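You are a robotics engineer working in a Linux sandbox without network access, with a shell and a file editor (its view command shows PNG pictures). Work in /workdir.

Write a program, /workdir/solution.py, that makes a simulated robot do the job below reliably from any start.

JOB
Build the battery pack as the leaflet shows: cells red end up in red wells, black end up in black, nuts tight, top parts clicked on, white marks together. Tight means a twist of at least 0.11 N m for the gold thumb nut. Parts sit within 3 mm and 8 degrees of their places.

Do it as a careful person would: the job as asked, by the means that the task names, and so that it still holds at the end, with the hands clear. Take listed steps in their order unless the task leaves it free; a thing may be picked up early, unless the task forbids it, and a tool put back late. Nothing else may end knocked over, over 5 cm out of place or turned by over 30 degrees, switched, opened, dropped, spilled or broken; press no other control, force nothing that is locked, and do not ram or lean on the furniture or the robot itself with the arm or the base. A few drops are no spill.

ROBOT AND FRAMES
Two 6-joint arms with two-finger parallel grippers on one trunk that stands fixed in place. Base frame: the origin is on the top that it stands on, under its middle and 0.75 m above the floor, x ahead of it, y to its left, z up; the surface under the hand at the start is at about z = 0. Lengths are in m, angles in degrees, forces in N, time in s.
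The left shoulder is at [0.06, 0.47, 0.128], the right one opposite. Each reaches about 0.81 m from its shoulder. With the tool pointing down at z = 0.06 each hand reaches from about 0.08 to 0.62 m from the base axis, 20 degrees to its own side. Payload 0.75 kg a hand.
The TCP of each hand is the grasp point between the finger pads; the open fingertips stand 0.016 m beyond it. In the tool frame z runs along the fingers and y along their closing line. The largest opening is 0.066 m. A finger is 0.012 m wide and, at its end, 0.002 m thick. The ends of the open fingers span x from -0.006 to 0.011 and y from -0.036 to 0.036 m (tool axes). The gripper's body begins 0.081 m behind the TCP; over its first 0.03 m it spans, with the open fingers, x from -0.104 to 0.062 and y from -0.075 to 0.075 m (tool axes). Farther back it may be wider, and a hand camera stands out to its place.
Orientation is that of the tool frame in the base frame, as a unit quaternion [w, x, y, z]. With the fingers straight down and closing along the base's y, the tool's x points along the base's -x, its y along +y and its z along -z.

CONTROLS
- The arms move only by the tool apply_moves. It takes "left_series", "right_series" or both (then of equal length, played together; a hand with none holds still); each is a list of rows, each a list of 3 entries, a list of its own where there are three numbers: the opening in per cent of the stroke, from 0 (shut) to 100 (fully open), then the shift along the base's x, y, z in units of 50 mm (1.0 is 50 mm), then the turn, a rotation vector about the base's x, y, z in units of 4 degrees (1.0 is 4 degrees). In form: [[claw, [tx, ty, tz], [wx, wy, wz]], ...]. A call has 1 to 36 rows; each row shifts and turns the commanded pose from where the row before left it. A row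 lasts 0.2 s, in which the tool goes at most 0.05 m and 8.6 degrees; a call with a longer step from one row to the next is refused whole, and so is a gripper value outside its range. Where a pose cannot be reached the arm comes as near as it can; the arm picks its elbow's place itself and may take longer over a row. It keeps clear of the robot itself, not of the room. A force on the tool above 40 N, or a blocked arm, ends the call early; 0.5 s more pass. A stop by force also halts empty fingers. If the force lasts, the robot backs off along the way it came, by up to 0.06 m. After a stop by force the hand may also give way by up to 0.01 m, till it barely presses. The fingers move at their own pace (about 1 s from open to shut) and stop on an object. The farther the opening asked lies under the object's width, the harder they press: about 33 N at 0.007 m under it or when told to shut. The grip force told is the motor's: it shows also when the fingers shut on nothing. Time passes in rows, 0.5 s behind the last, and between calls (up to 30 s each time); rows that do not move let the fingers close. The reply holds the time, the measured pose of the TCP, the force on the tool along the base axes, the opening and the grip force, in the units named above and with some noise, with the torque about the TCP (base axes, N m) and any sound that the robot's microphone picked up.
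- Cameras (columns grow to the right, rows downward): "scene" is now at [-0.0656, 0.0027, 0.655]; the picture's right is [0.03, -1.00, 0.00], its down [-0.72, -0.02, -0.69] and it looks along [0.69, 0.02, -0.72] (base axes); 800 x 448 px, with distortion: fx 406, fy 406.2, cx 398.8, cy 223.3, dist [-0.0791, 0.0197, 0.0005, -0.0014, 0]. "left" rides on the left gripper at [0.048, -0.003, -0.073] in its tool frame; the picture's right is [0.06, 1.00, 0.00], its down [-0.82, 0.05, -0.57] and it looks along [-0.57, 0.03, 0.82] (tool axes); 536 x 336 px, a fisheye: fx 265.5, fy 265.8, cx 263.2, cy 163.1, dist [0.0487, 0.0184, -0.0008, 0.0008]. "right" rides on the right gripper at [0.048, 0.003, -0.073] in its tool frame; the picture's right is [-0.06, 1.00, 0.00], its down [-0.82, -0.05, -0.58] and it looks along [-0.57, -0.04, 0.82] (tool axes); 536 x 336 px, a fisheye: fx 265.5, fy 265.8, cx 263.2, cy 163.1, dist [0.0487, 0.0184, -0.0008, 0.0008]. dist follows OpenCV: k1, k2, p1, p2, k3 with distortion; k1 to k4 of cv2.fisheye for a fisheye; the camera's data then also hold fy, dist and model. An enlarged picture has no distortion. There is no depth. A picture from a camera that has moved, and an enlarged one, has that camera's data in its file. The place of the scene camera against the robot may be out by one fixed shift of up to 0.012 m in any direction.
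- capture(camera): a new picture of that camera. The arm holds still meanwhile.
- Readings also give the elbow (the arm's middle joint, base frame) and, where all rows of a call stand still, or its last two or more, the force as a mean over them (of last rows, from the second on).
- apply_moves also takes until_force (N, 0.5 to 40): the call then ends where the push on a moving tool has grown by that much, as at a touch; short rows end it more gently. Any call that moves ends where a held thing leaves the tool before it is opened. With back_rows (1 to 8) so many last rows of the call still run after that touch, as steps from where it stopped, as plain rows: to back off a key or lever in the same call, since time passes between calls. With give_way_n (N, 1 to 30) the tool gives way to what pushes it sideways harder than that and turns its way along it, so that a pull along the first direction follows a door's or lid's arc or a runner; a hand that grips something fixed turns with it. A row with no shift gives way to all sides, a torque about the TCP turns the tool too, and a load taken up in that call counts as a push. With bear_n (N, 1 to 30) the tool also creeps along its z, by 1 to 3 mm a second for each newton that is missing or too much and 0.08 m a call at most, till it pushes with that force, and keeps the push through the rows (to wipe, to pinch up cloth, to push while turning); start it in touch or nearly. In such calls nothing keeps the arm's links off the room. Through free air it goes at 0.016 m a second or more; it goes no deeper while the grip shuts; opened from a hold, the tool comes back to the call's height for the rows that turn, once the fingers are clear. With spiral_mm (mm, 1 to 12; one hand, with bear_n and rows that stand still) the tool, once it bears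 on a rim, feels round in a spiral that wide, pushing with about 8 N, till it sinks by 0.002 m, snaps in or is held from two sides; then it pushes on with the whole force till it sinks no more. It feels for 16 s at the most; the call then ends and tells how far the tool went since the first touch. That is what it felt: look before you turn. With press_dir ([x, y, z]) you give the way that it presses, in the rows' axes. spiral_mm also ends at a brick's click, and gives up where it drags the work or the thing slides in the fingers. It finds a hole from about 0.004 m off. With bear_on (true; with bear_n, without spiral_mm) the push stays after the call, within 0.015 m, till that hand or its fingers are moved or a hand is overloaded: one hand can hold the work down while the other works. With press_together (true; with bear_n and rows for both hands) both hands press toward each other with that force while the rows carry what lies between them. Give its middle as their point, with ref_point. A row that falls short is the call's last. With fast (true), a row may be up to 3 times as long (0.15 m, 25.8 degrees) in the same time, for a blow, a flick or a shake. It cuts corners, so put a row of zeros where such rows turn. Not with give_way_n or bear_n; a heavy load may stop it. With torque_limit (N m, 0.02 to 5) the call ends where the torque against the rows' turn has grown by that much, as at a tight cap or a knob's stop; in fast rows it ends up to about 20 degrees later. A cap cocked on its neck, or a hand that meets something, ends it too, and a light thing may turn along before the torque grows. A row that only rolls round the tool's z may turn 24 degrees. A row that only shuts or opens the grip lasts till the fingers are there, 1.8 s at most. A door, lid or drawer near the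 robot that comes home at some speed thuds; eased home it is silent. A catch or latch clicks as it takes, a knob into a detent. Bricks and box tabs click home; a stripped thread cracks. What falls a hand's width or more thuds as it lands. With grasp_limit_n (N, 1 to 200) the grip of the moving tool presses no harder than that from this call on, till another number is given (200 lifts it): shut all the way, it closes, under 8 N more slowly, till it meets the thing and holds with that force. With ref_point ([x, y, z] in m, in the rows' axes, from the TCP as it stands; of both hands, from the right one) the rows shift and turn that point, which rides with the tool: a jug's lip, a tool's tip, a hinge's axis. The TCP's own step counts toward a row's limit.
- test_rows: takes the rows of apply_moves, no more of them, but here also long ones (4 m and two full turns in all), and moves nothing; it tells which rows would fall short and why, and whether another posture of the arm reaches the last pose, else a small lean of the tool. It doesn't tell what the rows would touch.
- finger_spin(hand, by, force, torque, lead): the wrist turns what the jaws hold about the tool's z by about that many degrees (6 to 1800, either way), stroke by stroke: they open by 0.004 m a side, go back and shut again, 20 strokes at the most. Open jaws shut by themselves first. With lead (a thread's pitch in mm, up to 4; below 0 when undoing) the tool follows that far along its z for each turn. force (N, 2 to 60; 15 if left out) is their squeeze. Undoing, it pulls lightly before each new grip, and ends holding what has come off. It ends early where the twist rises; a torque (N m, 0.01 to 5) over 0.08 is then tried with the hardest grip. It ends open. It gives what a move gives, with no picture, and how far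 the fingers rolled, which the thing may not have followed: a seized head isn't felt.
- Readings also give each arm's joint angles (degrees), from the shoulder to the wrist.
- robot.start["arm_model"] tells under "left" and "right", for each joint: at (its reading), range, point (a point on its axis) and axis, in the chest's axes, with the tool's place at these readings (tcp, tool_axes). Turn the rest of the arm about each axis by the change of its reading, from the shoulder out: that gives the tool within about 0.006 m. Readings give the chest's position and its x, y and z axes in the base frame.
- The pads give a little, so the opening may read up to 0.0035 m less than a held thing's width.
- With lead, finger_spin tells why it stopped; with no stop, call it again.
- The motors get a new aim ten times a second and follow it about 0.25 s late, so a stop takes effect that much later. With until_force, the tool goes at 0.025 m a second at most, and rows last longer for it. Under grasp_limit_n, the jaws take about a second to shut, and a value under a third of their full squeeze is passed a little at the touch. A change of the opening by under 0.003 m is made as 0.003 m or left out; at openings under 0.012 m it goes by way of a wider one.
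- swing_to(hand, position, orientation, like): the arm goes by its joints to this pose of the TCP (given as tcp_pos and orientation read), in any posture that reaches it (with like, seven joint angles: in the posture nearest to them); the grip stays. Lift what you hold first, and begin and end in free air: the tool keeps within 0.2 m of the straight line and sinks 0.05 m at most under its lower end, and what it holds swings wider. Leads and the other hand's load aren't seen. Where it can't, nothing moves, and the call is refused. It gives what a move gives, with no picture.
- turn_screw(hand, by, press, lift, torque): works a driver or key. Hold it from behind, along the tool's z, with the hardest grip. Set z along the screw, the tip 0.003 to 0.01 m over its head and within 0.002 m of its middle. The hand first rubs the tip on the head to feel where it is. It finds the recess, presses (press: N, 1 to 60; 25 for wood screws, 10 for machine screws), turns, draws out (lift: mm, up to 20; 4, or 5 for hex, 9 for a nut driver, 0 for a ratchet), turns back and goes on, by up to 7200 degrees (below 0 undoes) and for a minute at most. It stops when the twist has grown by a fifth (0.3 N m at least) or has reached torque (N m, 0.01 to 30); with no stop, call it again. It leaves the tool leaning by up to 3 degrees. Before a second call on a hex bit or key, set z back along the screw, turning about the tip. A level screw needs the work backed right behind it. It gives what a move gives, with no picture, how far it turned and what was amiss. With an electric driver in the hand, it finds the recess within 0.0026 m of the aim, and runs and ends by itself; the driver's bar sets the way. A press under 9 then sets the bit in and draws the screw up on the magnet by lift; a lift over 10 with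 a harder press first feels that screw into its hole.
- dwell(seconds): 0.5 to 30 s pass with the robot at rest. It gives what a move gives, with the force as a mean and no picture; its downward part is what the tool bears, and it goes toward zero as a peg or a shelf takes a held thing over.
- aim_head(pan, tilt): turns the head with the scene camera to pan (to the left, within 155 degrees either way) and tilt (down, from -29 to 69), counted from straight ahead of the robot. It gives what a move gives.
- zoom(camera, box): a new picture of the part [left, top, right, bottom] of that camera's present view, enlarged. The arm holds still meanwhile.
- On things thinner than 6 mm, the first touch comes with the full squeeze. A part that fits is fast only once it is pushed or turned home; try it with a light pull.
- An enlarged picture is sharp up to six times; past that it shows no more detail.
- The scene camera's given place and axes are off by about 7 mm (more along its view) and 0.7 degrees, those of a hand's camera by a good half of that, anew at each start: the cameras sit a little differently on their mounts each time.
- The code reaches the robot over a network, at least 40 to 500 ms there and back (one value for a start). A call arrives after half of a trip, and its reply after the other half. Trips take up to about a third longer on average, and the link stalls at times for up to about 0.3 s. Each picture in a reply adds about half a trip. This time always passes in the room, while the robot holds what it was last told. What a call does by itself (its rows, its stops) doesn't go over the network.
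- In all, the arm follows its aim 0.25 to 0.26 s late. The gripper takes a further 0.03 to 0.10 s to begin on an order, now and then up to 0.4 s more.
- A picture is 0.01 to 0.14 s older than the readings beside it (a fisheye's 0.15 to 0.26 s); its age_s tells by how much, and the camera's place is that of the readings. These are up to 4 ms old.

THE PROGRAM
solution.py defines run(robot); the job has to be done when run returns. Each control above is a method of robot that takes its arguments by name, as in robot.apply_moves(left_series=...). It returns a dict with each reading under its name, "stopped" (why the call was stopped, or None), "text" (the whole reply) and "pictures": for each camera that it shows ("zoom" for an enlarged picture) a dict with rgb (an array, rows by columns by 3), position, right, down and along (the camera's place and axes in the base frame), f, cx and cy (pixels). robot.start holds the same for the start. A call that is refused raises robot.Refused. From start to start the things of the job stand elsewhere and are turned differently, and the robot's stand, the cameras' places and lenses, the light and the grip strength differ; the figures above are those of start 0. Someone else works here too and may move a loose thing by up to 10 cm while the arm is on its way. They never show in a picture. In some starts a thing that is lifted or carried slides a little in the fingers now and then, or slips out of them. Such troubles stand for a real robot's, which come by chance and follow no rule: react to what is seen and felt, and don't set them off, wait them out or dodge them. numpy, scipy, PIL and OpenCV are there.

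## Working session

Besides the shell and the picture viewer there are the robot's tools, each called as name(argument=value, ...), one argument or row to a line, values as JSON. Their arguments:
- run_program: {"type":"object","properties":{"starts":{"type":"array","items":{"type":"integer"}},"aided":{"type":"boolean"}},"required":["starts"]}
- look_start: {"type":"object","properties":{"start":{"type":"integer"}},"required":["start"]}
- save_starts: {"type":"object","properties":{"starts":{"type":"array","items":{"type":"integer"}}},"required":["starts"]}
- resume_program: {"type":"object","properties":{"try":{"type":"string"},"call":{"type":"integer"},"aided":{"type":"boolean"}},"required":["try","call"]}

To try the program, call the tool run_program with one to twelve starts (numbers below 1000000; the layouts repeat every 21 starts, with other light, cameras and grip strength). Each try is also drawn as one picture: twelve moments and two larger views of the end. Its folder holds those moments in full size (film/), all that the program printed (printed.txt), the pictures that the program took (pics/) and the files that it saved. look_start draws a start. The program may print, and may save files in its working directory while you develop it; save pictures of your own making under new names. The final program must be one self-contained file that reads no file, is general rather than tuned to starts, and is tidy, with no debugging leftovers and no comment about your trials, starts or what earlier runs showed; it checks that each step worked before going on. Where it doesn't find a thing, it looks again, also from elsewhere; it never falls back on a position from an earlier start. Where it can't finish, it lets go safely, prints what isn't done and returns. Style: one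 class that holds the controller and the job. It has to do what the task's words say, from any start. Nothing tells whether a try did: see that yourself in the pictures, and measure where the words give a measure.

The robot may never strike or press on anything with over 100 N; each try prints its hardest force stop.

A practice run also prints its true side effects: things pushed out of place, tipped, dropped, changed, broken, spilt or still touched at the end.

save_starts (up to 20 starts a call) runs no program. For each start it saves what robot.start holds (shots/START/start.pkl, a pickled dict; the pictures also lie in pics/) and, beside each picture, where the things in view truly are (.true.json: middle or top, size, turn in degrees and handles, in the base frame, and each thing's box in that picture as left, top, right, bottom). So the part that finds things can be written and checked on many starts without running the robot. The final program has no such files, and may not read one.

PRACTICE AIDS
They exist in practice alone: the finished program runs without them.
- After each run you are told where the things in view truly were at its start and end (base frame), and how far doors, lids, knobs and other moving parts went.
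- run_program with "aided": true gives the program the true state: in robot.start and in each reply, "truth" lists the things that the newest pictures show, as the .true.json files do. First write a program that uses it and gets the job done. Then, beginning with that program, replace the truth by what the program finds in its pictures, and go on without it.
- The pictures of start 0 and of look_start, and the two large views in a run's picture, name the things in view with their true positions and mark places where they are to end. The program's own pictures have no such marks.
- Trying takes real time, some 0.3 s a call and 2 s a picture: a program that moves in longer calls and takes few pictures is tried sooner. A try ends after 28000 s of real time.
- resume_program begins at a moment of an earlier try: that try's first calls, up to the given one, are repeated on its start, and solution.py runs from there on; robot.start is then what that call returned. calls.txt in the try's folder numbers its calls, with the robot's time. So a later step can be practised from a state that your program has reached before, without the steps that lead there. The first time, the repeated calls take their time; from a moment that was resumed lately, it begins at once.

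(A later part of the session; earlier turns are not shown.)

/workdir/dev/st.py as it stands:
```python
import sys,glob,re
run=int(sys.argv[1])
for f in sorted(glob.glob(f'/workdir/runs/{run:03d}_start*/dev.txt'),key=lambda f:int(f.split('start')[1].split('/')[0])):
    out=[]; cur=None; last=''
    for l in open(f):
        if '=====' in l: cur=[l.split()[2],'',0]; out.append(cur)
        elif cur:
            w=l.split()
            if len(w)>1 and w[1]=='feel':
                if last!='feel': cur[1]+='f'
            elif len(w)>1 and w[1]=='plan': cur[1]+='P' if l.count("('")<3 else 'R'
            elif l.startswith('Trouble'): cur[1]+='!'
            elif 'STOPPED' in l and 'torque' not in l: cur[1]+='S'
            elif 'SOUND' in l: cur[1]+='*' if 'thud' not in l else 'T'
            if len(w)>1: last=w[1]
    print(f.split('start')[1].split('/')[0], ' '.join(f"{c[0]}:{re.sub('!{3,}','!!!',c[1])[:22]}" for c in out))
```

```bash
cd /workdir && cat src/45_handling.py
```

```text
    # ------------------------------------------------------------ planning

    def site(self, arm, part, holds, poses, play, lift=35):
        """All ways for an arm to hold a part at each of these poses, by pose, spin and grasp, with their costs.

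        The jaws open by the play there, and the hand has to come from so far above; with no lift, it is in the air.
        """
        spun = np.array(poses)[:, None] @ part.kind.spins
        hands = spun[:, :, None] @ np.array([hold.T for hold in holds])
        cost = posture_cost(arm, hands) + [1 + hold.cost / 2 for hold in holds]
        return Record(arm=arm, shape=part.shape, holds=holds, poses=spun, play=play, lift=lift, hands=hands,
                      cost=cost, least=cost.min(1), known=set(), obstacles=self.obstacles(without=part))

    def examine(self, site, index):
        """What the arm would touch or hide in one way to hold a part, as a cost."""
        arm, T = site.arm, site.hands[index]
        opening = min(site.holds[index[2]].span + site.play, FULL_OPENING)
        away = shifted(T, site.lift * Z) if site.lift else T @ pose(-40 * Z)
        if (cost := posture_cost(arm, away, 24)) >= BLOCKED:
            return BLOCKED
        bodies = arm_bodies(arm.base, T, opening)
        if (near := crowding(bodies, site.obstacles)) >= BLOCKED:
            return BLOCKED
        hidden = cast(bodies[2:], self.eye[:3, 3], unit(place(T, [TIP]) - self.eye[:3, 3]))[3][0] >= 0
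        return (near + crowding(bodies[:5], obstacle_set([body(site.shape, site.poses[index[:2]])])) + 2 * hidden
                + (cost + crowding(arm_bodies(arm.base, away, opening), site.obstacles)) / 4)

    def cheapest(self, steps):
        """The cheapest route along some steps (see cheapest_chain); only what seems cheapest is examined."""
        def charge(site, index, cost):
            site.cost[index] += cost
            site.least[index[0]] = site.cost[index[0]].min(0)
            return cost

        best = Record(cost=BLOCKED / 5, stops=[])
        for count in range(3000 if all(steps) else 0):
            cost, stops = cheapest_chain(steps)
            if cost + count / 50 >= best.cost:
                break
            for site, index in sorted(stops, key=lambda stop: len(stop[0].poses)):
                if index not in site.known and cost < best.cost:
                    site.known.add(index)
                    cost += charge(site, index, self.examine(site, index) - 1)
            meeting = [arm_bodies(site.arm.base, site.hands[index], 40)[4:] for site, index in stops if not site.lift]
            if cost < best.cost and meeting and crowding(meeting[0], obstacle_set(meeting[1])) > 1:
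                charge(*stops[2], 3)
            elif cost < best.cost:
                best = Record(cost=cost, stops=[
                    Record(arm=site.arm, aloft=not site.lift, T=site.poses[index[:2]], spin=index[1],
                           hold=site.holds[index[2]]) for site, index in stops])
        return best

    def resting_poses(self, part, R):
        """Poses in which a part, lying as the rotation tells, could be laid down on free spots of the tray or mat."""
        others = [thing for thing in self.obstacles(without=part).bodies if not among(thing.shape, (TRAY, BENCH))]
        spots = [(x, y, self.floor(place(self.tray.T, [x, y, 0])) - TRAY_FLOOR)
                 for x in (-105, -70, -20, 40) for y in range(-540, 541, 40)]
        turns = [turn(yaw * Z) @ R for yaw in range(0, 360 // len(part.kind.spins) if abs(R[2, 2]) > 0.9 else 360, 15)]
        centre = part.shape.middle
        poses = np.array([self.tray.T @ pose(spot - (R @ centre) * [1, 1, 0] - (part.shape.points @ R[2]).min() * Z, R)
                          for spot in spots for R in turns])
        ground = place(poses, part.shape.probes) * [1, 1, 0] + (TRAY_FLOOR + 4) * Z
        return list(poses[gaps(ground, others + [body(TRAY_FITTINGS, self.tray.T)], 14).min(1) > 13])

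    def makeshifts(self, arm, part):
        """Some grasps, askew or off centre if need be, by which an arm can take a part from where it lies."""
        holds = []
        for hold, skew, aside, along in itertools.product(part.kind.grasps[::2], (0, 12, -12, 24, -24), (0, 5, -5), (0, 5, -5)):
            T = part.T @ hold.T
            T = about(place(T, TIP), skew * Z) @ shifted(T, along * np.cross(T[:3, 1], Z)) @ pose(aside * Y)
            holds.append(grasp(inverse(part.T) @ T, hold.width, hold.cost + (abs(skew) + abs(aside) + abs(along)) / 3, skew))
        site = self.site(arm, part, holds, [part.T], 14)
        order = np.argsort(site.cost + np.random.default_rng(0).uniform(0, 6, site.cost.shape), axis=None)[:1500]
        ways = (index for index in zip(*np.unravel_index(order, site.cost.shape)) if site.cost[index] < BLOCKED)
        return list(itertools.islice((holds[index[2]] for index in ways if self.examine(site, index) < 20), 30))

    def legs(self, part, arms, first, last, holds=None):
        """For each arm, the pair of sites between which it could carry a part; first and last give their poses and room."""
        legs = []
        for arm in arms:
            usable = holds(arm, part) if holds else part.kind.grasps
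            for poses, *room in (first, last):
                if usable and len(poses) == 1:
                    least = self.site(arm, part, usable, poses, *room).least[0]
                    usable = list(itertools.compress(usable, least < BLOCKED))
            if usable:
                legs.append([self.site(arm, part, usable, *end) for end in (first, last)])
        return legs

    def routes(self, part, seat):
        """Ever more roundabout routes to a seat: directly, from hand to hand, or by laying the part down on the way."""
        start, end = ([part.T], 14), ([seat], 7, part.kind.gates[0] + 28)
        yield [self.legs(part, self.arms, start, end)]
        if part.kind is CELL:
            aloft = [pose(point, turn(yaw * Z) @ ON_SIDE) @ pose(-CELL.shape.middle) for yaw in range(0, 360, 30)
                     for point in ([430, -130, 170], [430, 130, 170], [480, 0, 220])], 20, 0
            for giver in sorted(self.arms, key=lambda arm: norm(arm.base - middle(part))):
                yield [self.legs(part, [giver], start, aloft), self.legs(part, [self.other(giver)], aloft, end)]
        if poses := self.resting_poses(part, part.kind.rests[0]):
            laid_down = poses, 14
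            onward = self.legs(part, self.arms, laid_down, end)
            yield [self.legs(part, self.arms, start, laid_down), onward]
            away = self.legs(part, self.arms, start, laid_down, self.makeshifts)
            yield [away, onward]
            holds = part.kind.grasps[::len(part.kind.grasps) // 100 + 1]
            yield [away, self.legs(part, self.arms, laid_down, laid_down, lambda *_: holds), onward]

    def plan(self, parts, seat):
        """The best route by which one of some parts can get to a seat; roundabout ones are tried only as needed."""
        parts, found = sorted(parts, key=lambda part: norm(middle(part) - seat[:3, 3])), []
        for count, choices in enumerate(itertools.zip_longest(*[self.routes(part, seat) for part in parts], fillvalue=[[]])):
            for part, steps in zip(parts, choices):
                route = self.cheapest(steps)
                found += [Record(part=part, **vars(route))] if route.stops else []
                if len(found) > 1 and min(one.cost for one in found) < 22 + 8 * count:
                    break
            if found and min(one.cost for one in found) < 22 + 8 * count:
                break
        if not found:
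            raise RuntimeError('no way was found to bring a part to its place')
        return min(found, key=lambda one: one.cost)

    def way_for_held(self, arm, choices, lift=35):
        """The best pose for the held part as it truly lies in the fingers, from the first list of poses that has one."""
        hold = grasp(inverse(arm.grip), arm.width)
        for poses in filter(None, choices):
            if stops := self.cheapest([[[self.site(arm, arm.held, [hold], poses, 7, lift)] * 2]]).stops:
                return stops[0]
        raise RuntimeError(f'the {arm.name} hand cannot set the {arm.held.kind.name} down as it holds it')

    # ------------------------------------------------------------ handling

    def region(self, arm, part, *poses):
        """The points that a picture of a part at some poses, and of the fingertips, has to hold."""
        corners = around(part.shape.middle, (part.shape.high - part.shape.low) / 2 + 8)
        tips = place(arm.T, around(TIP - 10 * Z, [12, arm.opening / 2 + 10, 15]))
        return np.vstack([tips] + [place(T, corners) for T in (part.T, *poses)])

    def forget(self, part):
        self.parts = [one for one in self.parts if one is not part]

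    def close_on(self, arm, part, hold):
        """Shuts the fingers on a part and checks by their opening that it is between them."""
        self.set_jaws(arm, 0)
        if not hold.width - 5 < arm.opening < hold.span + 2.5:
            self.set_jaws(arm, hold.span + 14)
            return False
        squared = arm.opening < (hold.width + hold.span) / 2 - 1
        off_centre = place(inverse(arm.T) @ part.T @ hold.T, TIP)[1]
        part.T = about(place(arm.T, TIP), squared * hold.skew * Z) @ shifted(part.T, -off_centre * arm.T[:3, 1])
        arm.held, arm.width, arm.grip = part, hold.width if squared else hold.span, inverse(arm.T) @ part.T
        return True

    def rise(self, arm, height):
        self.glide(arm, shifted(true_pose(arm, arm.aim), height * Z), 6)
        self.trust(arm)

    def pick(self, part, stop):
        arm, hold = stop.arm, stop.hold
        part.T = stop.T
        rise = place(part.T, part.shape.points)[:, 2].max() - place(part.T @ hold.T, TIP)[2] + 14
        self.park(self.other(arm))
        self.travel(arm, shifted(part.T @ hold.T, rise * Z), hold.span + 14)
        for doubt in (3, 1):
            self.look(arm, self.region(arm, part), [(part, doubt * np.array([1, 1, 0.8]), doubt)], 1 + doubt)
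            if part.score < 0.28:
                self.forget(part)
                raise RuntimeError(f'the {part.kind.name} is no longer where it was')
            level(part)
            T = part.T @ hold.T
            self.settle(arm, shifted(T, (rise - 8) * Z), place(T, TIP) + rise * Z, [1, 1, 4, 1, 1, 1], 3)
        self.nudge(arm, T, place(T, TIP), [0.4, 0.4, 0.5, 0.5, 0.5, 0.5])
        self.settle(arm, T, place(T, TIP), [1, 1, 1, 1.2, 1.2, 1.2], 3)
        grasped = self.close_on(arm, part, hold)
        self.rise(arm, rise + 12)
        if not grasped:
            raise RuntimeError(f'the fingers missed the {part.kind.name}')

    def look_at_held(self, arm, *poses, doubt=1.5, host=None):
        part = arm.held
        twist = 2.5 * doubt * min(1, 40 / part.shape.radius)
        self.look(arm, self.region(arm, part, *poses), [(part, doubt, twist)] + ([(host, 0.3, 0.15)] if host else []),
                  1.5 + doubt)
        if part.score < 0.35:
            raise RuntimeError(f'the {part.kind.name} has slipped')

    def let_go(self, arm, play=8):
        arm.held = None
        self.set_jaws(arm, arm.width + play)

    def hand_over(self, part, give, take):
        giver, taker = give.arm, take.arm
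        self.travel(giver, give.T @ inverse(giver.grip))
        self.look_at_held(giver)
        hold = grasp(inverse(give.T) @ take.T @ take.hold.T, take.hold.width)
        self.travel(taker, part.T @ hold.T @ pose(-45 * Z), hold.width + 24)
        for back in (22, 0):
            self.look(taker, self.region(taker, part), [(part, 1, 1)], 4)
            giver.grip = inverse(giver.T) @ part.T
            T = part.T @ hold.T @ pose(-back * Z)
            self.glide(taker, T, 6)
            self.settle(taker, T, place(T, TIP), [0.8, 0.8, 0.8, 1.2, 1.2, 1.2], 4)
        if not self.close_on(taker, part, hold):
            raise RuntimeError('the second hand missed the cell')
        self.let_go(giver, 22)
        self.glide(giver, giver.T @ pose(-45 * Z), 8)
        self.park(giver)

    def lay_down(self, arm, *wishes):
        """Lays the held part on the tray: as wished, or else in any way that it can lie, or just as it is held."""
        part = arm.held
        anyhow = (self.resting_poses(part, R) for R in part.kind.rests + [part.T[:3, :3]])
        T = self.way_for_held(arm, itertools.chain([wishes], anyhow)).T
        self.travel(arm, shifted(T, 25 * Z) @ inverse(arm.grip))
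        self.look(arm, self.region(arm, part), [(part, 1.5, 3)])
        self.glide(arm, shifted(T, 8 * Z) @ inverse(arm.grip), 6)
        self.settle(arm, shifted(T, 6 * Z) @ inverse(arm.grip), T[:3, 3], [3, 3, 2, 1, 1, 2], 2)
        self.glide(arm, shifted(T, -2 * Z) @ inverse(arm.grip), 3)
        self.let_go(arm, 12)
        part.T = T
        self.rise(arm, 30)
        self.look(arm, self.region(arm, part), [(part, 3, 3)], 5)

    def bear(self, arm, point, force):
        """Pushes straight down at a point, harder and harder up to a force or till a click, and eases off again."""
        aim, clicks, reached = arm.aim, self.clicks, 0
        for stage in np.linspace(0, force, int(np.ceil(force / 10)) + 1)[1:]:
            stopped = self.play(arm, [aim] * 4, 3, Record(point=point, forces=np.linspace(reached, stage, 5)[1:]))
            self.note('bear', arm)
            reached = 0 if stopped else stage
            if stopped or self.clicks > clicks:
                break
        self.drive(arm, [aim] * 4, 1, Record(point=point, forces=np.linspace(reached, 0, 5)[1:]))

    def insert(self, arm, target):
        """Lowers the held part into its seat past each of its gates, feeling for the way where it is stopped."""
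        part, host = arm.held, self.host(target)
        spin = part.kind.spins[self.way_for_held(arm, [[self.seat(target)]], part.kind.gates[0] + 28).spin]
        foot = part.shape.middle - np.sign(target.T[2, 2]) * (part.shape.high - part.shape.low)[2] / 2 * Z
        long = norm(part.shape.high[:2]) / 60
        turns = [0.7 / max(long, 1)] * 2 + [3 if len(part.kind.spins) > 2 else min(0.3 / long, 0.8)]

        def seat():
            return self.seat(target) @ spin

        def offset():
            return np.r_[place(part.T, foot) - place(seat(), foot), twist_between(seat(), part.T)[5]]

        def aim(height, lead=np.zeros(3)):
            T = shifted(about(seat()[:3, 3], lead[2] * Z) @ seat(), [*lead[:2], height])
            return T @ inverse(arm.grip), place(T, foot)

        def look(doubt):
            self.look_at_held(arm, seat(), doubt=doubt, host=host)
            self.note('looked', arm, seat())

        def feel(gate, attempt):
            lead = np.zeros(3)
            for k in range(9):
                self.nudge(arm, *aim(gate - min(3 + k, 5), lead), [0.15, 0.15, 1, *turns], 3)
                self.note('feel', arm, seat())
                if offset()[2] < gate - 2:
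                    break
                bearing = 1.1 * k + 2.4 * attempt
                spot = (0.35 + 0.05 * attempt) * np.sqrt(k) * np.array([np.cos(bearing), np.sin(bearing), 0])
                lead = lead + np.clip(spot - offset()[[0, 1, 3]], -1.2, 1.2) * [1, 1, turns[2] < 3]
                lead = spot + np.clip(lead - spot, [-1.8, -1.8, -1], [1.8, 1.8, 1])
            self.trust(arm)

        self.travel(arm, aim(part.kind.gates[0] + 28)[0])
        look(2)
        for gate in part.kind.gates:
            for attempt in itertools.count():
                if offset()[2] < gate - 1.5:
                    break
                if attempt == 6:
                    raise RuntimeError(f'the {part.kind.name} does not go into its place')
                self.glide(arm, aim(gate + 9)[0], 6)
                self.settle(arm, *aim(gate + 7), [0.8, 0.8, 2, *turns], 3)
                look(0.6)
                self.settle(arm, *aim(gate + 3.5), [0.5, 0.5, 1.5, *turns], 3)
                feel(gate, attempt)
                look(0.6)
        part.place = target
        if part.kind is NUT:
            self.swing(arm, arm.T, middle(part), 0, self.free_arc(arm, arm.T, part, self.obstacles()), 3)
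            self.drive(arm, [arm.aim], 0)
        else:
            self.glide(arm, aim(-1)[0], 3)
            self.note('down', arm, seat())
            self.bear(arm, aim(0)[1], part.kind.push)
            self.note('pushed', arm, seat())

    def press(self, part):
        """Presses a part home with shut fingertips."""
        above = middle(part) + 100 * Z
        top = above - cast([part], above, -Z[None])[0][0] * Z
        turned = [tool(azimuth, lean) for azimuth in range(0, 360, 15) for lean in range(-50, 51, 10)]
        arm, T = self.best_pose(self.arms, [pose(top, R) @ pose(-TIP + 5 * np.sign(R[2, 0].round(3)) * X) for R in turned],
                                0, part)
        hand = inverse(part.T) @ T
        self.park(self.other(arm))
        self.travel(arm, shifted(T, 20 * Z), 0)
        for height in (6, 3):
            self.look(arm, self.region(arm, part), [(part, 0.5, 0.5)])
            self.settle(arm, shifted(part.T @ hand, height * Z), top, [1, 1, 2, 2, 2, 2], 3)
        self.nudge(arm, shifted(part.T @ hand, -2 * Z), top, [0.4, 0.4, 1, 2, 2, 2], 3)
        self.bear(arm, top, 2 * part.kind.push if part.kind.push < 15 else 34)
        self.rise(arm, 25)
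        self.set_jaws(arm, 40)
        return arm

    # ------------------------------------------------------------ the nuts

    def free_arc(self, arm, T, nut, obstacles):
        """By how many degrees a hand is free to go clockwise round a nut from a pose, with its elbow well bent."""
        last = joint_angles(arm.base, T)
        for degrees in np.arange(0, 166, SWING_STEP):
            hand = about(middle(nut), -degrees * Z) @ T
            q = joint_angles(arm.base, hand)
            if (np.abs(q - last).max() > 20 or q[2] - arm.errors[2] < 46 or posture_cost(arm, hand) > 3.6
                    or crowding(arm_bodies(arm.base, hand, NUT_OPENING), obstacles) > 6):
                return max(degrees - SWING_STEP, 0)
            last = q
        return degrees

    def longest_stroke(self, nut):
        """The arm, its first pose and the arc of the longest stroke that turns a nut."""
        obstacles, strokes = self.obstacles(without=nut), []
        for arm, hold in itertools.product(self.arms, NUT.grasps):
            degrees = 0
            while degrees < 360 and hold.T[2, 2] < -0.55:
                T = nut.T @ hinge(2, -degrees) @ hold.T
                arc = self.free_arc(arm, T, nut, obstacles)
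                strokes.append((arc - 60 * hold.T[2, 2], arm, T, arc))
                degrees += arc + SWING_STEP
        return max(strokes, key=lambda stroke: stroke[0])[1:]

    def swing(self, arm, T, axis, first, last, force=0, slide=0 * Z, **limits):
        """Takes a hand round an upright axis between two clockwise angles from a pose, bearing down with a force."""
        shares = np.linspace(0, 1, int(np.ceil(abs(last - first) / SWING_STEP)) + 1)[1:]
        path = [reading_for(arm, shifted(about(axis, -(first + share * (last - first)) * Z) @ T, share * slide))
                for share in shares]
        return self.play(arm, path, 2, Record(point=axis, forces=np.full(len(path), force)), **limits)

    def pull_tight(self, arm, axis, arc):
        """Turns a held nut on in small steps till it resists firmly; returns the twist that it reached, in N m."""
        T, moments = arm.T, []
        for degrees in np.arange(0, min(arc, 44) + 1, 4):
            stopped = self.swing(arm, T, axis, degrees - 4, degrees, 7)
            moments.append(arm.moment @ arm.T[:3, 2] / arm.T[2, 2])
            self.note('twist', arm, moments)
            if stopped or np.mean(moments[-2:]) - moments[0] > 0.21:
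                break
        return np.mean(moments[-2:]) - moments[0]

    def tighten(self, nut):
        """Runs a nut down stroke by stroke, and pulls it tight once it resists.

        Each stroke also draws the pack a little toward where it stood, from which the strokes would make it creep.
        """
        def tie():
            nut.T = shifted(self.seat(nut.place), np.clip(self.miss(nut, nut.place)[1], -0.5, 6) * Z)

        def look():
            tie()
            self.look(arm, self.region(arm, nut), [(nut, [0.05, 0.05, 0.6], 0.05), (self.seated(COVER), 0.3, 0.15)])
            self.note('nut', nut)
            if nut.score < 0.25:
                nut.place = None
                raise RuntimeError('the nut is not on its stud')

        tie()
        arm, T, arc = self.longest_stroke(nut)
        self.note('stroke', arm, T, arc)
        hand, home, resists = shifted(T, -middle(nut)), middle(nut), False
        self.park(self.other(arm))
        self.travel(arm, shifted(T, 22 * Z), NUT_OPENING)
        look()
        self.settle(arm, shifted(hand, middle(nut) + 12 * Z), middle(nut), [1.5, 1.5, 3, 1, 1, 2], 3)
        for _ in range(int(3600 / max(arc, 40))):
            look()
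            axis, seen, low = middle(nut), nut.T, self.miss(nut, nut.place)[1] < 1.8
            self.settle(arm, shifted(hand, axis), axis, [0.7, 0.7, 1, 0.8, 0.8, 3], 4)
            if not self.close_on(arm, nut, grasp(inverse(seen) @ arm.T, NUT.grasps[0].width)):
                raise RuntimeError('the fingers missed the nut')
            start, slide = true_pose(arm, arm.aim), np.clip(0.2 * (home - axis), -1, 1) * [1, 1, 0]
            if resists:
                nut.fast, resists = self.pull_tight(arm, axis, arc) > 0.16 and low, False
            else:
                resists = bool(self.swing(arm, start, axis, 0, arc, 3, slide, torque_limit=0.1))
            self.drive(arm, [arm.aim], 0)
            self.let_go(arm, NUT_OPENING - arm.width)
            self.trust(arm)
            nut.T = seen
            if nut.fast:
                break
            self.swing(arm, shifted(hand, axis + 1.5 * Z), axis, -twist_between(start, arm.T)[5], 0)
        self.rise(arm, 30)
```

```bash
cd /workdir && cat src/50_job.py src/35_search.py; cat dev/wrap.py; cat mk.sh dev/snap.sh dev/v.sh dev/ed.py
```

```text
    # ------------------------------------------------------------ the job

    def seated(self, kind):
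        return next((part for part in self.parts if part.place and part.kind is kind), None)

    def host(self, target):
        """The seated part that a place lies on, if it does not lie on the holder."""
        return self.seated(target.on)

    def seat(self, target):
        return (self.host(target) or self.holder).T @ target.T

    def occupant(self, target):
        return next((part for part in self.parts if part.place is target), None)

    def done(self, target):
        return any(part.place is target and part.fast for part in self.parts)

    def miss(self, part, target):
        """How far a part lies from a place: sideways, in height, and by its turn."""
        seat = self.seat(target)
        shift = middle(part) - place(seat, part.shape.middle)
        if len(part.kind.spins) > 2:
            return norm(shift[:2]), shift[2], angle(part.T[:3, 2], seat[:3, 2])
        return norm(shift[:2]), shift[2], min(apart(part.T, seat @ spin)[1] for spin in part.kind.spins)

    def confirm(self, arm, part, pushed_home):
        """Looks whether a part that was let go is in its place, and whether it is all the way down."""
        self.look(arm, self.region(arm, part), [(part, 1.5, 2)], 3)
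        aside, high, turned = self.miss(part, part.place)
        self.note('miss', part, part.place)
        if part.score < 0.3:
            self.forget(part)
        elif aside > 2.6 or turned > 7 or high > part.kind.gates[-1] - 1:
            part.place = None
        else:
            part.fast = pushed_home and high < 1.6

    def bring(self, target):
        """Takes a loose part to a place, or one stage nearer to it."""
        self.survey()
        if not self.loose(target.kind):
            self.hunt(target.kind)
        route = self.plan(self.loose(target.kind), self.seat(target))
        self.note('plan', route)
        part = route.part
        first, *stages, last = route.stops
        self.pick(part, first)
        if stages and not stages[0].aloft:
            return self.lay_down(first.arm, stages[0].T)
        if stages:
            self.hand_over(part, *stages)
        clicks = self.clicks
        self.insert(last.arm, target)
        self.let_go(last.arm)
        self.rise(last.arm, 35)
        self.confirm(last.arm, part, part.kind is not NUT and (self.clicks > clicks or not target.on))

    def fasten(self, part):
        """Makes a part fast that is in its place; one that will not go down is to be taken out again."""
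        if part.kind is NUT:
            self.tighten(part)
        else:
            self.confirm(self.press(part), part, True)
        if not part.fast:
            part.place = None

    def recover(self):
        """Frees both hands and takes them out of the way."""
        for arm in sorted(self.arms, key=lambda one: one.held is not None):
            if arm.held and arm.opening < arm.width - 5:
                self.forget(arm.held)
                self.let_go(arm, 14)
            if arm.held and arm.held.place:
                self.let_go(arm)
            if place(arm.T, TIP)[2] < 150:
                self.rise(arm, 40)
            if arm.held:
                self.find_pack(self.tiles()[0])
                self.lay_down(arm)
            self.park(arm)

    def attempt(self, step, *arguments):
        """Runs a step and tells whether it went without trouble."""
        try:
            step(*arguments)
        except (RuntimeError, ValueError, cv2.error, self.robot.Refused) as trouble:
            print(f'Trouble: {trouble}.')
            self.note('trouble', trouble)
            return False
        return True

    def clear_hands(self):
        return any(self.attempt(self.recover) for _ in range(3))

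    def persist(self, step, done, tries):
        """Repeats a step till it is done; after any trouble the hands are freed first."""
        for _ in range(tries):
            if done() or not (self.attempt(step) or self.clear_hands()):
                break
        return done()

    def fill(self, target):
        return self.persist(lambda: self.fasten(part) if (part := self.occupant(target)) else self.bring(target),
                            lambda: self.done(target), 12)

    def spread_arms(self):
        """Takes the arms out of the head camera's view, high above whatever stands on the bench."""
        for arm in self.arms:
            raised, goal = arm.read - 8 * np.eye(6)[1], joint_angles(arm.shoulder, arm.rest)
            self.drive(arm, [*np.linspace(arm.read, raised, 4)[1:], *np.linspace(raised, goal, 22)[1:]])
            self.trust(arm)

    def prepare(self):
        """Finds what stands on the bench and calibrates the arms; tells whether that worked."""
        return (any(self.attempt(self.spread_arms) for _ in range(2))
                and any(self.attempt(self.find_fixtures, *gaze) for gaze in ((0, 52), (0, 47), (8, 56), (-8, 56)))
                and self.attempt(self.survey)
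                and all(self.persist(lambda: self.calibrate(arm), lambda: arm.calibrated, 4) for arm in self.arms))

    def build(self):
        if self.prepare():
            all(self.fill(target) for target in PLACES)
            if not self.clear_hands():
                for arm in self.arms:
                    self.attempt(self.let_go, arm, 20)
        left = [target.name for target in PLACES if not self.done(target)]
        print(f'Not done: {", ".join(left)}.' if left else 'The pack is built.')


def run(robot):
    PackBuilder(robot).build()
# ---------------------------------------------------------------- finding things

def unexplained(view):
    """A copy of the view in which the parts of its scene are painted over."""
    cell = 2
    vivid = coarse_shares(view, cell)[..., :BLACK].max(2) > 0.2
    rows, columns = np.nonzero(vivid)
    colours = cast(view.scene, view.T[:3, 3], sight(view, (np.c_[columns, rows] + 0.5) * cell - 0.5))[1]
    known = np.zeros(vivid.shape, np.uint8)
    known[rows, columns] = colours < BLACK
    known = cv2.resize(cv2.dilate(known, np.ones((3, 3))), tuple(view.size), interpolation=cv2.INTER_NEAREST)
    return Record(**{**vars(view), 'shares': {}, 'rgb': np.where(known[..., None], np.float32(128), view.rgb)})


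def blobs(view, colour):
    """The middles of the patches of a colour at the height of the tray, with their areas, largest first."""
    cell = 2
    mask = cv2.morphologyEx((coarse_shares(view, cell)[..., colour] > 0.5).astype(np.uint8), cv2.MORPH_OPEN,
                            np.ones((2, 2)))
    count, labels = cv2.connectedComponents(cv2.dilate(mask, np.ones((3, 3))))
    found = []
    for k in range(1, count):
        pixels = (np.argwhere((labels == k) & (mask > 0))[:, ::-1] + 0.5) * cell - 0.5
        point = at_height(view, pixels.mean(0), 15)
        found.append(Record(pixel=pixels.mean(0), point=point,
                            area=len(pixels) * (cell / pixels_per_mm(view, point)) ** 2))
    return sorted(found, key=lambda blob: -blob.area)


def laid(view, kind, R, pixel, floor):
    """The pose of a part, turned by R, that rests on the floor with its middle at a pixel."""
    centre = R @ kind.shape.middle
    rise = centre[2] - (kind.shape.points @ R[2]).min()
    point = at_height(view, pixel, floor(at_height(view, pixel, TRAY_FLOOR + rise)) + rise)
    return pose(point - centre, R)


def recognise(view, blob, kinds, floor):
    """The part of one of these kinds that best explains a blob; its score is the share of its edges that show."""
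    scene, tried = view.scene, []
    scale = pixels_per_mm(view, blob.point)
    for kind in kinds:
        size = kind.shape.radius
        for R in kind.rests:
            if any(part.kind is kind and part.score > 0.55 for part in tried):
                break
            guesses = []
            for yaw in range(0, 360 // len(kind.spins) if abs(R[2, 2]) > 0.9 else 360, 15):
                part = body(kind.shape, laid(view, kind, turn(yaw * Z) @ R, blob.pixel, floor), kind=kind)
                view.scene = scene + [part]
                shift, part.overlap = best_shift(view, [part], 0.8 * size * scale)
                part.T = laid(view, kind, part.T[:3, :3], blob.pixel + shift, floor)
                guesses.append(part)
            for part in sorted(guesses, key=lambda guess: -guess.overlap)[:2 if len(kind.spins) > 1 else 4]:
                view.scene = scene + [part]
                tilt = max(size / 18, 2.5)
                fit([(view, part)], [freedom([part], middle(part), [10, 10, size / 12], [tilt, tilt, 10])],
                    0.14 * size)
                share, count = agreement([view], part)
                part.score = share * min(1, best_shift(view, [part], 2)[1] + 0.3)
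                part.worth = (part.score - 0.3) * np.sqrt(count) * (1 if R is kind.rests[0] else 0.75)
                tried.append(part)
    view.scene = scene
    return max(tried, key=lambda part: part.worth)


def level(part):
    """Takes a part that seems nearly level to be level."""
    for R in part.kind.rests:
        up = part.T[:3, :3] @ R[2]
        if angle(up, Z) < 2.2:
            part.T = about(middle(part), turn_onto(up, Z)) @ part.T


def leaflet_pose(view):
    """Where the leaflet's foot best fits a patch without mat that has mat behind it and to its sides."""
    step, half = 3, LEAFLET_FOOT.high[:2]
    grid = np.stack(np.meshgrid(np.arange(-100, 520, step), np.arange(-600, 600, step), [0], indexing='ij'), -1)[:, :, 0]
    red, green, _ = cv2.split(cv2.remap(cv2.blur(view.rgb, (3, 3)), project(view, grid).astype(np.float32), None,
                                        cv2.INTER_LINEAR))
    greenness = (green - red) / (green + red + 20)
    mat = ramp(greenness / np.percentile(greenness[green > 0], 80), 0.2, 0.5).astype(np.float32)
    patch = np.stack(np.meshgrid(np.arange(-180, 181, step), np.arange(-270, 271, step), indexing='ij'), -1)
    found = []
    for yaw in range(-20, 21, 2):
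        local = patch @ turn(yaw * Z)[:2, :2]
        outside = (np.abs(local) - half).max(2)
        inside, border = (band & (local[..., 0] < 20) for band in (outside < 0, np.abs(outside - 8) < 8))
        fits = cv2.matchTemplate(mat, (border / border.sum() - inside / inside.sum()).astype(np.float32),
                                 cv2.TM_CCORR)
        i, j = np.unravel_index(fits.argmax(), fits.shape)
        found.append(Record(score=fits[i, j], T=pose(grid[i, j] - np.r_[patch[0, 0], 0], turn(yaw * Z))))
    return max(found, key=lambda guess: guess.score)


import pickle, time, traceback
np.set_printoptions(precision=2, suppress=True, linewidth=200)
_out = []
import builtins
def print(*a):
    _out.append(' '.join(str(x) for x in a).replace('np.float64', '').replace('np.int64', ''))
    if _out[-1].startswith(('Trouble', 'Not done', 'The pack')): builtins.print(_out[-1][:110])
def r2(x): return np.round(np.asarray(x, float), 2)
class Dev(PackBuilder):
    def __init__(s, robot):
        s.log = []; s.ready = []; s.n = 0; s.start = {k: v for k, v in robot.start.items()}
        global SNAP
        if robot.start['t'] < 5: SNAP = None
        if SNAP: s.robot = robot; restore(s, SNAP)
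        else: super().__init__(robot)
    def call(s, control, **kw):
        pre = {a.name: dict(aim=a.aim.copy(), way=a.way.copy(), command=a.command.copy(), read=a.read.copy()) for a in s.arms}
        r = super().call(control, **kw); s.n += 1
        d = {k: v for k, v in r.items() if k != 'pictures'}
        d['pictures'] = {c: {k: v for k, v in p.items() if k != 'rgb'} for c, p in r.get('pictures', {}).items()}
        d.update(control=control, args=kw, pre=pre, who=[f.name for f in traceback.extract_stack()[-8:-1]], post={a.name: dict(read=a.read.copy(), T=a.T.copy()) for a in s.arms})
        s.log.append(d)
        if r.get('stopped'): print(s.n, 'STOPPED', r['stopped'])
        snd = [l for l in r.get('text', '').split('\n') if any(w in l for w in ('sound', 'heard', 'click', 'thud', 'crack', 'microphone', 'snap'))]
        if snd: print(s.n, 'SOUND', snd)
        return r
    def learn(s, arm, free, view):
        m = arm.mount; q = free.step @ inverse(free.prior) @ free.step; super().learn(arm, free, view); s.last = free
        if q > 25: print(s.n, '  SURPRISE', round(q))
        if not s.parts or arm.name not in s.ready: print(s.n, '  cal', r2(free.step), r2(twist_between(m, arm.mount)))
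    def look(s, arm, points, subjects, reach=3):
        before = [p.T.copy() for p, _, _ in subjects]; g = arm.grip.copy() if arm.held else None
        v = super().look(arm, points, subjects, reach)
        print(s.n, '  look', arm.name[0], r2(s.last.step), *[(p.kind.name, round(p.score, 2), r2(twist_between(b if p is not arm.held else g, p.T if p is not arm.held else arm.grip)).tolist()) for (p, _, _), b in zip(subjects, before)], 'H', r2(agreement(v, s.holder)))
        return v
    def tiles(s):
        v = super().tiles()
        if s.parts: print(s.n, ' tiles H', r2(agreement(v, s.holder)), ' '.join(f"{p.kind.name[:3]}{'*' * bool(p.place)}:{a[0]:.2f}/{a[1]}" for p in s.parts for a in [agreement(v, p)]))
        return v
    def calibrate(s, arm):
        super().calibrate(arm); s.ready.append(arm.name); print(s.n, 'calib', arm.name, arm.errors[:9], 'mount', twist_between(arm.given_mount, arm.mount))
    def note(s, what, *a):
        if what == 'plan':
            print(s.n, 'plan', round(a[0].cost, 1), [(t.arm.name, round(angle(-(t.T @ t.hold.T)[:3, 2], Z)), round(t.hold.width), joint_angles(t.arm.base, t.T @ t.hold.T).round().astype(int).tolist()) for t in a[0].stops]); return
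        if what == 'mount': print(s.n, 'mount', r2(twist_between(a[0].given_mount, a[0].mount)), [r2(agreement([v], t)).tolist() for v, t in a[1]]); s.pairs = None; return
        if what == 'miss': print(s.n, '  miss', r2(s.miss(*a)), 'holder', r2(twist_between(s.tray.T, s.holder.T)[[0, 1, 5]])); return
        if what == 'trouble':
            if not isinstance(a[0], RuntimeError): print(traceback.format_exc()[-900:])
            return
        if what == 'twist': print(s.n, '    twist', round(a[1][-1] - a[1][0], 3), 'lag', r2(twist_between(true_pose(a[0], a[0].aim), a[0].T))); return
        if what == 'nut': print(s.n, '    nut', r2(s.miss(a[0], a[0].place)), 'holder', r2(twist_between(s.tray.T, s.holder.T)[[0, 1, 5]])); return
        if what == 'stroke': print(s.n, 'stroke', a[0].name, round(angle(-a[1][:3, 2], Z)), a[2], joint_angles(a[0].base, a[1]).round()); return
        if what == 'bear': print(s.n, '    bear', r2(twist_between(true_pose(a[0], a[0].aim), a[0].T)), s.log[-1].get(a[0].name + '_mean force')); return
        arm, seat = a[:2]; part = a[2] if len(a) > 2 else arm.held
        h = (part.shape.high - part.shape.low)[2] / 2
        foot = part.shape.middle - h * Z * np.sign(seat[2, 2])
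        last = [e for e in s.log if arm.name + '_wrist_force' in e][-1]
        print(s.n, '   ', what, place(part.T, foot) - place(seat, foot), twist_between(seat, part.T)[3:], 'F', last[arm.name + '_wrist_force'], 'open', round(arm.opening, 1))
    def fill(s, target):
        k = [i for i, p in enumerate(PLACES) if p is target][0]
        if k >= UPTO: return False
        if s.done(target): return True
        open(f'snap_{k}.txt', 'w').write(f'{s.n} ' + snapshot(s)); print(s.n, '=====', k, target.name, 'cpu', round(time.process_time()))
        return super().fill(target)
    def prepare(s):
        if SNAP:
            for a in s.arms: a.rest = pose([330, 620 * a.side, 260], tool(30 * a.side, 0))
        return bool(SNAP) or super().prepare()
    def save(s):
        pickle.dump(s.log, open('log.pkl', 'wb')); pickle.dump(s.start, open('start.pkl', 'wb'))
def run(robot):
    b = Dev(robot)
    try: b.build()
    except Exception: print(traceback.format_exc()[-1500:])
    finally: b.save(); print('calls', b.n, 'cpu', round(time.process_time())); open('dev.txt', 'w').write('\n'.join(_out) + '\n')

import io, base64, zlib
def _named():
    out = {}
    for k, v in globals().items():
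        if isinstance(v, Record) and k.isupper():
            out[k] = v
            if hasattr(v, 'shape') and k != 'BASE': out[k + '.shape'] = v.shape
    for k, v in enumerate(FINGERTIPS + FINGER_ROOTS + [l for _, l in LINKS]): out['arm%d' % k] = v
    for k, v in enumerate(PLACES): out['place%d' % k] = v
    return out
def snapshot(s):
    ids = {id(v): k for k, v in _named().items()}; f = io.BytesIO()
    class P(pickle.Pickler):
        def persistent_id(_, o): return ids.get(id(o)) if isinstance(o, Record) else None
    d = {k: v for k, v in vars(s).items() if k not in ('robot', 'log', 'start', 'last')}
    d['lenses'] = {c: {**p, 'rgb': np.zeros(p['rgb'].shape[:2] + (0,))} for c, p in s.lenses.items()}
    P(f).dump(d); return base64.b64encode(zlib.compress(f.getvalue())).decode()
def restore(s, text):
    names = _named()
    class U(pickle.Unpickler):
        def persistent_load(_, k): return names[k]
    vars(s).update(U(io.BytesIO(zlib.decompress(base64.b64decode(text)))).load())
SNAP, UPTO = None, 99
#!/bin/bash
# mk.sh [extra dev files...]
cd /workdir; python3 - "$@" <<'P'
import sys,glob
t=''
for f in sorted(glob.glob('src/*.py')):
    s=open(f).read()
    t+=('\n\n' if t and s.startswith('# ---') else '')+s
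for f in sys.argv[1:]: t+=open(f).read()
compile(t,'solution.py','exec'); open('solution.py','w').write(t); print(t.count('\n'),'lines')
P
#!/bin/bash
# snap.sh run_dir k -> dev/snap.py
cd /workdir; python3 - "$@" <<'P'
import sys
n,t=open(f'runs/{sys.argv[1]}/snap_{sys.argv[2]}.txt').read().split()
open('dev/snap.py','w').write(f'SNAP = {t!r}\n'); print('call',n)
P
#!/bin/bash
# v.sh run_start from_place [to_place] [full]
f=/workdir/runs/$1/dev.txt
awk -v a="===== $2 " -v b="===== $((${3:-$2}+1)) " 'index($0,a){p=1} index($0,b){p=0} p' $f | cut -c1-${W:-170}
def sub(f,a,b):
    f=f if '/' in f else [x for x in __import__('glob').glob('/workdir/src/*') if f in x][0]
    s=open(f).read(); assert s.count(a)==1,(f,a,s.count(a)); open(f,'w').write(s.replace(a,b))
```

```bash
cd /workdir && python3 dev/st.py 25 | cut -c1-220; W=170 dev/v.sh 025_start23 11 12 | awk 'NR<=70'
```

```text
23 0:Pf 1:Pf 2:Pf 3:R!Pf 4:Rf 5:Rf 6:Pff 7:Pf 8:Pf 9:Pf 10:Pf 11:Pf 12:Pf 13:Pff* 14:Pf*S 15:Pf*
24 0:P!Pf 1:Pf 2:Pf 3:Rf 4:Rf 5:Rf 6:Pff 7:Pf 8:Pf 9:Pf 10:Pf 11:Pf 12:P!Pf!!!
25 0:Pf 1:Pf 2:Pf 3:Rf 4:Rf 5:Rf 6:Pffff 7:Pf 8:Pf 9:Pf 10:Pf 11:Pf 12:Pf 13:Pf* 14:Pffffff!Pf* 15:P!Pff*
26 0:Pf 1:Pff 2:Pf 3:Rf 4:Rf 5:Rf 6:Pff 7:Pf 8:Pf 9:Pf 10:Pf 11:Pf 12:Pf!!!
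27 0:Pf 1:Pf 2:Pf 3:Rf 4:Rf 5:Rf 6:Pff 7:Pf 8:Pf 9:Pf 10:Pf 11:Pf 12:P!Pf 13:Pf* 14:Pf*S!!!
28 0:Pf 1:R!R!RS!R!R!R!R!R!R!R!R
29 0:Pf 1:Pf 2:Pf 3:Rf 4:Rf 5:Rf 6:Pff 7:Pf 8:Pf 9:Pf 10:Pf 11:Pf 12:Pf!!!
31 0:Pf 1:Pf 2:Pf 3:Rf 4:Rf 5:Rf 6:Pff 7:Pf 8:Pff 9:Pf 10:Pf 11:Pf 12:Pf 13:PfS* 14:Pff* 15:Pf*
32 0:Pf 1:Pf 2:Pf 3:Rf 4:Rf 5:Rf 6:Pfff 7:P!P!P!Pf 8:Pff 9:Pf 10:Pf 11:Pf 12:Pf!!!
33 0:Pf 1:Pf 2:Pf 3:R!Pf 4:Rf 5:Rf 6:Pff 7:Pf 8:Pf 9:Pf 10:Pf 11:Pf 12:P!Pf!!!
34 0:Pf 1:Pff 2:Pf 3:Rf 4:Rf 5:Rf 6:Pff 7:P!Pf 8:Pf 9:Pf 10:Pf 11:Pf 12:Pf 13:RPffffff!Pff* 14:Pf!!!
35 0:Pf 1:Pf 2:Pf 3:Rf 4:Rf 5:Rf 6:Pfffff!S!S!S!S!S!S!T
570 ===== 11 a thumb nut cpu 152
573  tiles H [  0.76 208.  ] cov*:0.85/222 cel*:0.00/0 cel*:0.31/11 cel*:0.77/11 cel*:0.80/8 spa*:0.29/187 lin*:0.16/30 lin*:0.22/30 mod:0.77/131 cap:0.95/53 cel*:0.00/0 
573 plan 6.0 [('left', 5, 22, [-8, 16, 108, 1, 50, -8]), ('left', 5, 22, [-44, 31, 64, 0, 80, 1])]
576   look l [-0.16 -0.08 -0.53 -0.11  0.34 -0.05] ('nut', (0.77), [0.74, 0.58, -0.85, -0.01, -0.01, 0.0]) H [0. 0.]
580   look l [ 0.09  0.12 -0.45 -0.09  0.19 -0.02] ('nut', (0.77), [0.09, 0.06, -0.05, -0.11, -0.23, 0.0]) H [0. 0.]
587   look l [-0.25  0.36  0.44 -0.16  0.02 -0.  ] ('nut', (0.59), [-0.05, 0.08, 0.08, 0.52, -0.28, -0.09]) H [  0.6 172. ]
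587     looked [ 0.27 -1.08 40.72] [-0.87 -0.6   0.45] F [-12.5, 12.3, -5.9] open 20.7
591   look l [ 0.13  0.07  0.25 -0.06  0.04  0.  ] ('nut', (0.9), [0.09, 0.23, -0.15, -1.24, 0.05, 0.1]) H [  0.68 243.  ]
591     looked [ 0.33  0.07 14.65] [ 1.05 -0.98 -0.3 ] F [-5.2, 6.9, -0.3] open 20.7
595     feel [1.04 0.64 5.  ] [ 1.55 -0.54  1.12] F [-7.5, 6.4, 1.5] open 20.7
597   look l [ 0.13 -0.18  0.13 -0.04 -0.    0.04] ('nut', (0.79), [0.54, -0.06, -0.06, 0.27, -0.17, -0.01]) H [  0.67 268.  ]
597     looked [-0.15  0.46  5.01] [ 1.24 -0.56  1.13] F [-7.5, 6.4, 1.5] open 20.7
603   look l [ 0.73  0.45  0.26 -0.36  0.03  0.2 ] ('nut', (0.64), [0.11, 0.37, 0.12, 0.49, 0.14, 0.19]) H [ 0.62 87.  ]
603   miss [0.23 4.29 1.06] holder [-0.58 -0.21 -0.55]
603 stroke left 0 165.0 [-44.  36.  55.  -0.  89. -44.]
607   look l [-0.29 -0.08  0.22  0.07  0.01  0.11] ('nut', (0.56), [-0.08, -0.02, 0.11, -0.0, -0.0, -0.09]) ('cover', (0.78), [-0.12, -0.12, 0.02, -0.01, -0.08, -0.17]) H
607     nut [0.  4.4 0. ] holder [-0.78 -0.23 -0.65]
610   look l [-0.08  0.1  -0.16 -0.02  0.01 -0.04] ('nut', (0.57), [-0.0, -0.0, 0.1, 0.0, -0.0, 0.02]) ('cover', (0.81), [0.14, 0.07, -0.1, 0.02, -0.07, 0.02]) H [  0.63 
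610     nut [0.02 4.5  0.  ] holder [-0.75 -0.22 -0.63]
621   look l [ 0.19 -0.25 -0.05 -0.11  0.1  -0.08] ('nut', (0.62), [0.99, 0.58, -0.36, -0.0, -0.0, -0.27]) ('cover', (0.77), [0.61, 0.6, -0.05, 0.02, -0.07, -0.28]) H [  
621     nut [0.02 4.14 0.  ] holder [-0.11  0.38 -0.9 ]
632   look l [-0.13 -0.29  0.13  0.    0.05  0.  ] ('nut', (0.6), [-0.13, 0.41, -0.39, 0.0, -0.0, 0.03]) ('cover', (0.79), [-0.07, 0.28, -0.03, 0.01, -0.03, 0.07]) H [  0
632     nut [0.02 3.74 0.  ] holder [-0.19  0.8  -0.87]
641   look l [-0.16 -0.14  0.02 -0.05  0.06 -0.12] ('nut', (0.59), [0.0, 0.01, -0.31, 0.0, -0.0, -0.0]) ('cover', (0.78), [0.02, 0.04, -0.05, 0.0, -0.05, 0.0]) H [  0.61 
641     nut [0.01 3.43 0.  ] holder [-0.19  0.83 -0.87]
652   look l [ 0.08 -0.07 -0.12  0.04  0.01  0.08] ('nut', (0.55), [-1.22, 0.66, -0.47, -0.0, -0.0, 0.38]) ('cover', (0.79), [-0.58, 0.22, 0.07, -0.02, -0.01, 0.41]) H [ 
652     nut [0.02 2.97 0.  ] holder [-0.89  1.5  -0.49]
662   look l [ 0.02 -0.23  0.11 -0.05  0.07 -0.07] ('nut', (0.57), [0.65, 0.4, -0.29, -0.0, -0.0, 0.02]) ('cover', (0.76), [0.65, 0.52, 0.03, 0.04, -0.02, 0.03]) H [  0.6
662     nut [0.01 2.68 0.  ] holder [-0.2   1.91 -0.46]
673   look l [-0.33 -0.18  0.11 -0.02  0.06 -0.03] ('nut', (0.58), [0.84, 0.38, -0.34, 0.0, -0.0, -0.13]) ('cover', (0.74), [0.63, 0.32, -0.06, 0.06, 0.03, -0.14]) H [  0
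673     nut [0.01 2.34 0.  ] holder [ 0.47  2.3  -0.59]
684   look l [-0.21 -0.19  0.31 -0.05  0.09 -0.11] ('nut', (0.56), [0.29, 0.13, -0.42, 0.0, -0.0, 0.1]) ('cover', (0.74), [0.34, 0.17, 0.06, 0.0, -0.02, 0.13]) H [  0.64 
684     nut [0.01 1.92 0.  ] holder [ 0.91  2.44 -0.49]
694   look l [-0.25 -0.08  0.16 -0.02  0.04  0.01] ('nut', (0.6), [2.05, -0.02, -0.34, 0.0, -0.0, -0.47]) ('cover', (0.74), [1.45, -0.12, -0.03, 0.01, 0.02, -0.49]) H [  
694     nut [0.01 1.57 0.  ] holder [ 2.33  2.44 -0.96]
705   look l [-0.03 -0.16 -0.   -0.02  0.06 -0.08] ('nut', (0.61), [-0.06, -0.04, -0.34, 0.0, -0.0, -0.04]) ('cover', (0.78), [-0.08, 0.01, -0.02, -0.0, -0.01, -0.04]) H 
705     nut [0.02 1.24 0.  ] holder [ 2.21  2.42 -1.01]
716   look l [-0.05 -0.    0.35 -0.01  0.06  0.03] ('nut', (0.59), [0.2, 0.14, -0.43, 0.0, -0.0, -0.02]) ('cover', (0.75), [0.12, 0.26, -0.02, 0.01, 0.0, -0.02]) H [  0.6
716     nut [0.01 0.81 0.  ] holder [ 2.39  2.57 -1.03]
727   look l [ 0.25 -0.33  0.1   0.01  0.12 -0.02] ('nut', (0.56), [1.35, -0.01, -0.37, 0.0, -0.0, -0.41]) ('cover', (0.75), [0.77, -0.04, 0.04, 0.01, -0.06, -0.42]) H [ 
727     nut [0.01 0.44 0.  ] holder [ 3.18  2.58 -1.43]
738   look l [-0.07 -0.13  0.18  0.01  0.05  0.05] ('nut', (0.61), [1.74, 0.64, -0.34, -0.0, -0.0, -0.31]) ('cover', (0.75), [1.4, 0.56, -0.0, -0.03, 0.04, -0.28]) H [  0
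738     nut [0.  0.1 0. ] holder [ 4.5   3.22 -1.74]
741 STOPPED stopped in row 7 (left hand): the torque grew by the amount asked; the commanded pose is now the measured one
746   look l [ 0.15 -0.03  0.04 -0.02  0.02 -0.05] ('nut', (0.61), [-0.5, 0.26, -0.15, -0.0, -0.0, 0.27]) ('cover', (0.75), [-0.07, 0.3, -0.14, 0.01, 0.02, 0.3]) H [  0.6
746     nut [ 0.02 -0.05  0.  ] holder [ 4.37  3.49 -1.47]
750     twist 0.0 lag [-0.3  -0.21 -0.46  0.01  0.23  0.11]
751     twist 0.262 lag [-0.19 -0.23 -0.55  0.06  0.23  1.35]
752     twist 0.291 lag [-0.27 -0.15 -0.56  0.1   0.24  1.68]
755 ===== 12 a thumb nut cpu 175
758  tiles H [  0.72 202.  ] cov*:0.82/276 cel*:0.00/0 cel*:0.33/10 cel*:0.69/11 cel*:0.80/8 spa*:0.29/196 lin*:0.07/28 lin*:0.18/32 mod:0.76/131 cap:0.96/53 cel*:0.00/0 
758 plan 6.3 [('right', 20, 22, [0, 34, 82, 22, 61, -85]), ('right', 20, 22, [51, 32, 65, -8, 65, 24])]
762   look r [ 0.74 -0.5   0.15 -0.07  0.02  0.07] ('nut', (0.74), [0.51, -0.65, -0.54, 0.04, 0.06, 0.0]) H [0. 0.]
767   look r [ 0.11  0.04  0.1  -0.   -0.01 -0.03] ('nut', (0.68), [0.04, 0.07, -0.08, -0.01, -0.1, 0.0]) H [0. 0.]
779   look r [-0.29  0.42 -0.31 -0.07 -0.13 -0.  ] ('nut', (0.63), [0.46, -0.14, -0.39, 0.22, 0.23, -0.14]) H [  0.57 189.  ]
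779     looked [-2.27 -0.4  40.79] [-0.76 -0.47  0.3 ] F [-1.2, -2.6, -6.3] open 20.3
783   look r [-0.06 -0.02  0.35 -0.03 -0.03  0.  ] ('nut', (0.59), [-0.02, 0.05, 0.01, -0.41, 0.06, 0.14]) H [  0.61 239.  ]
783     looked [-0.54 -0.05 16.25] [0.4  0.34 0.33] F [-6.3, -4.5, 0.0] open 20.3
787     feel [0.81 0.23 8.16] [0.13 0.17 3.35] F [-5.9, -5.6, 0.7] open 20.3
788     feel [0.7  0.36 7.54] [-0.05  0.17  3.7 ] F [-2.9, -2.6, 0.2] open 20.3
789     feel [0.6  0.36 7.34] [-0.05  0.17  3.7 ] F [-3.6, -3.4, 1.1] open 20.3
790     feel [0.05 0.21 4.76] [0.08 0.31 4.14] F [5.8, 6.3, 7.9] open 20.7
792   look r [-0.16 -0.05  0.22  0.04  0.03 -0.  ] ('nut', (0.49), [0.32, -0.18, 0.23, 0.26, -0.68, -0.11]) H [  0.64 241.  ]
792     looked [0.2  0.18 4.76] [ 0.62 -0.12  4.47] F [5.8, 6.3, 7.9] open 20.7
798   look r [-0.36  0.18 -0.23 -0.03 -0.07 -0.07] ('nut', (0.68), [0.67, 0.0, 0.2, -0.21, 0.27, 0.13]) H [ 0.65 92.  ]
798   miss [0.14 4.37 0.12] holder [ 3.52  3.72 -1.47]
798 stroke right 30 142.5 [ 38.  43.  48.  30.  85. -82.]
801   look r [ 0.19  0.06  0.09 -0.03  0.    0.  ] ('nut', (0.79), [0.02, 0.01, -0.03, 0.0, -0.0, -0.09]) ('cover', (0.7), [-0.1, -0.23, 0.2, 0.06, 0.16, -0.1]) H [  0.73
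801     nut [0.03 4.34 0.  ] holder [ 3.65  3.72 -1.56]
804   look r [ 0.09  0.12  0.13 -0.02 -0.   -0.03] ('nut', (0.8), [-0.08, 0.03, -0.01, -0.0, -0.0, -0.02]) ('cover', (0.69), [-0.13, 0.02, 0.04, 0.02, 0.05, 0.02]) H [  0
```

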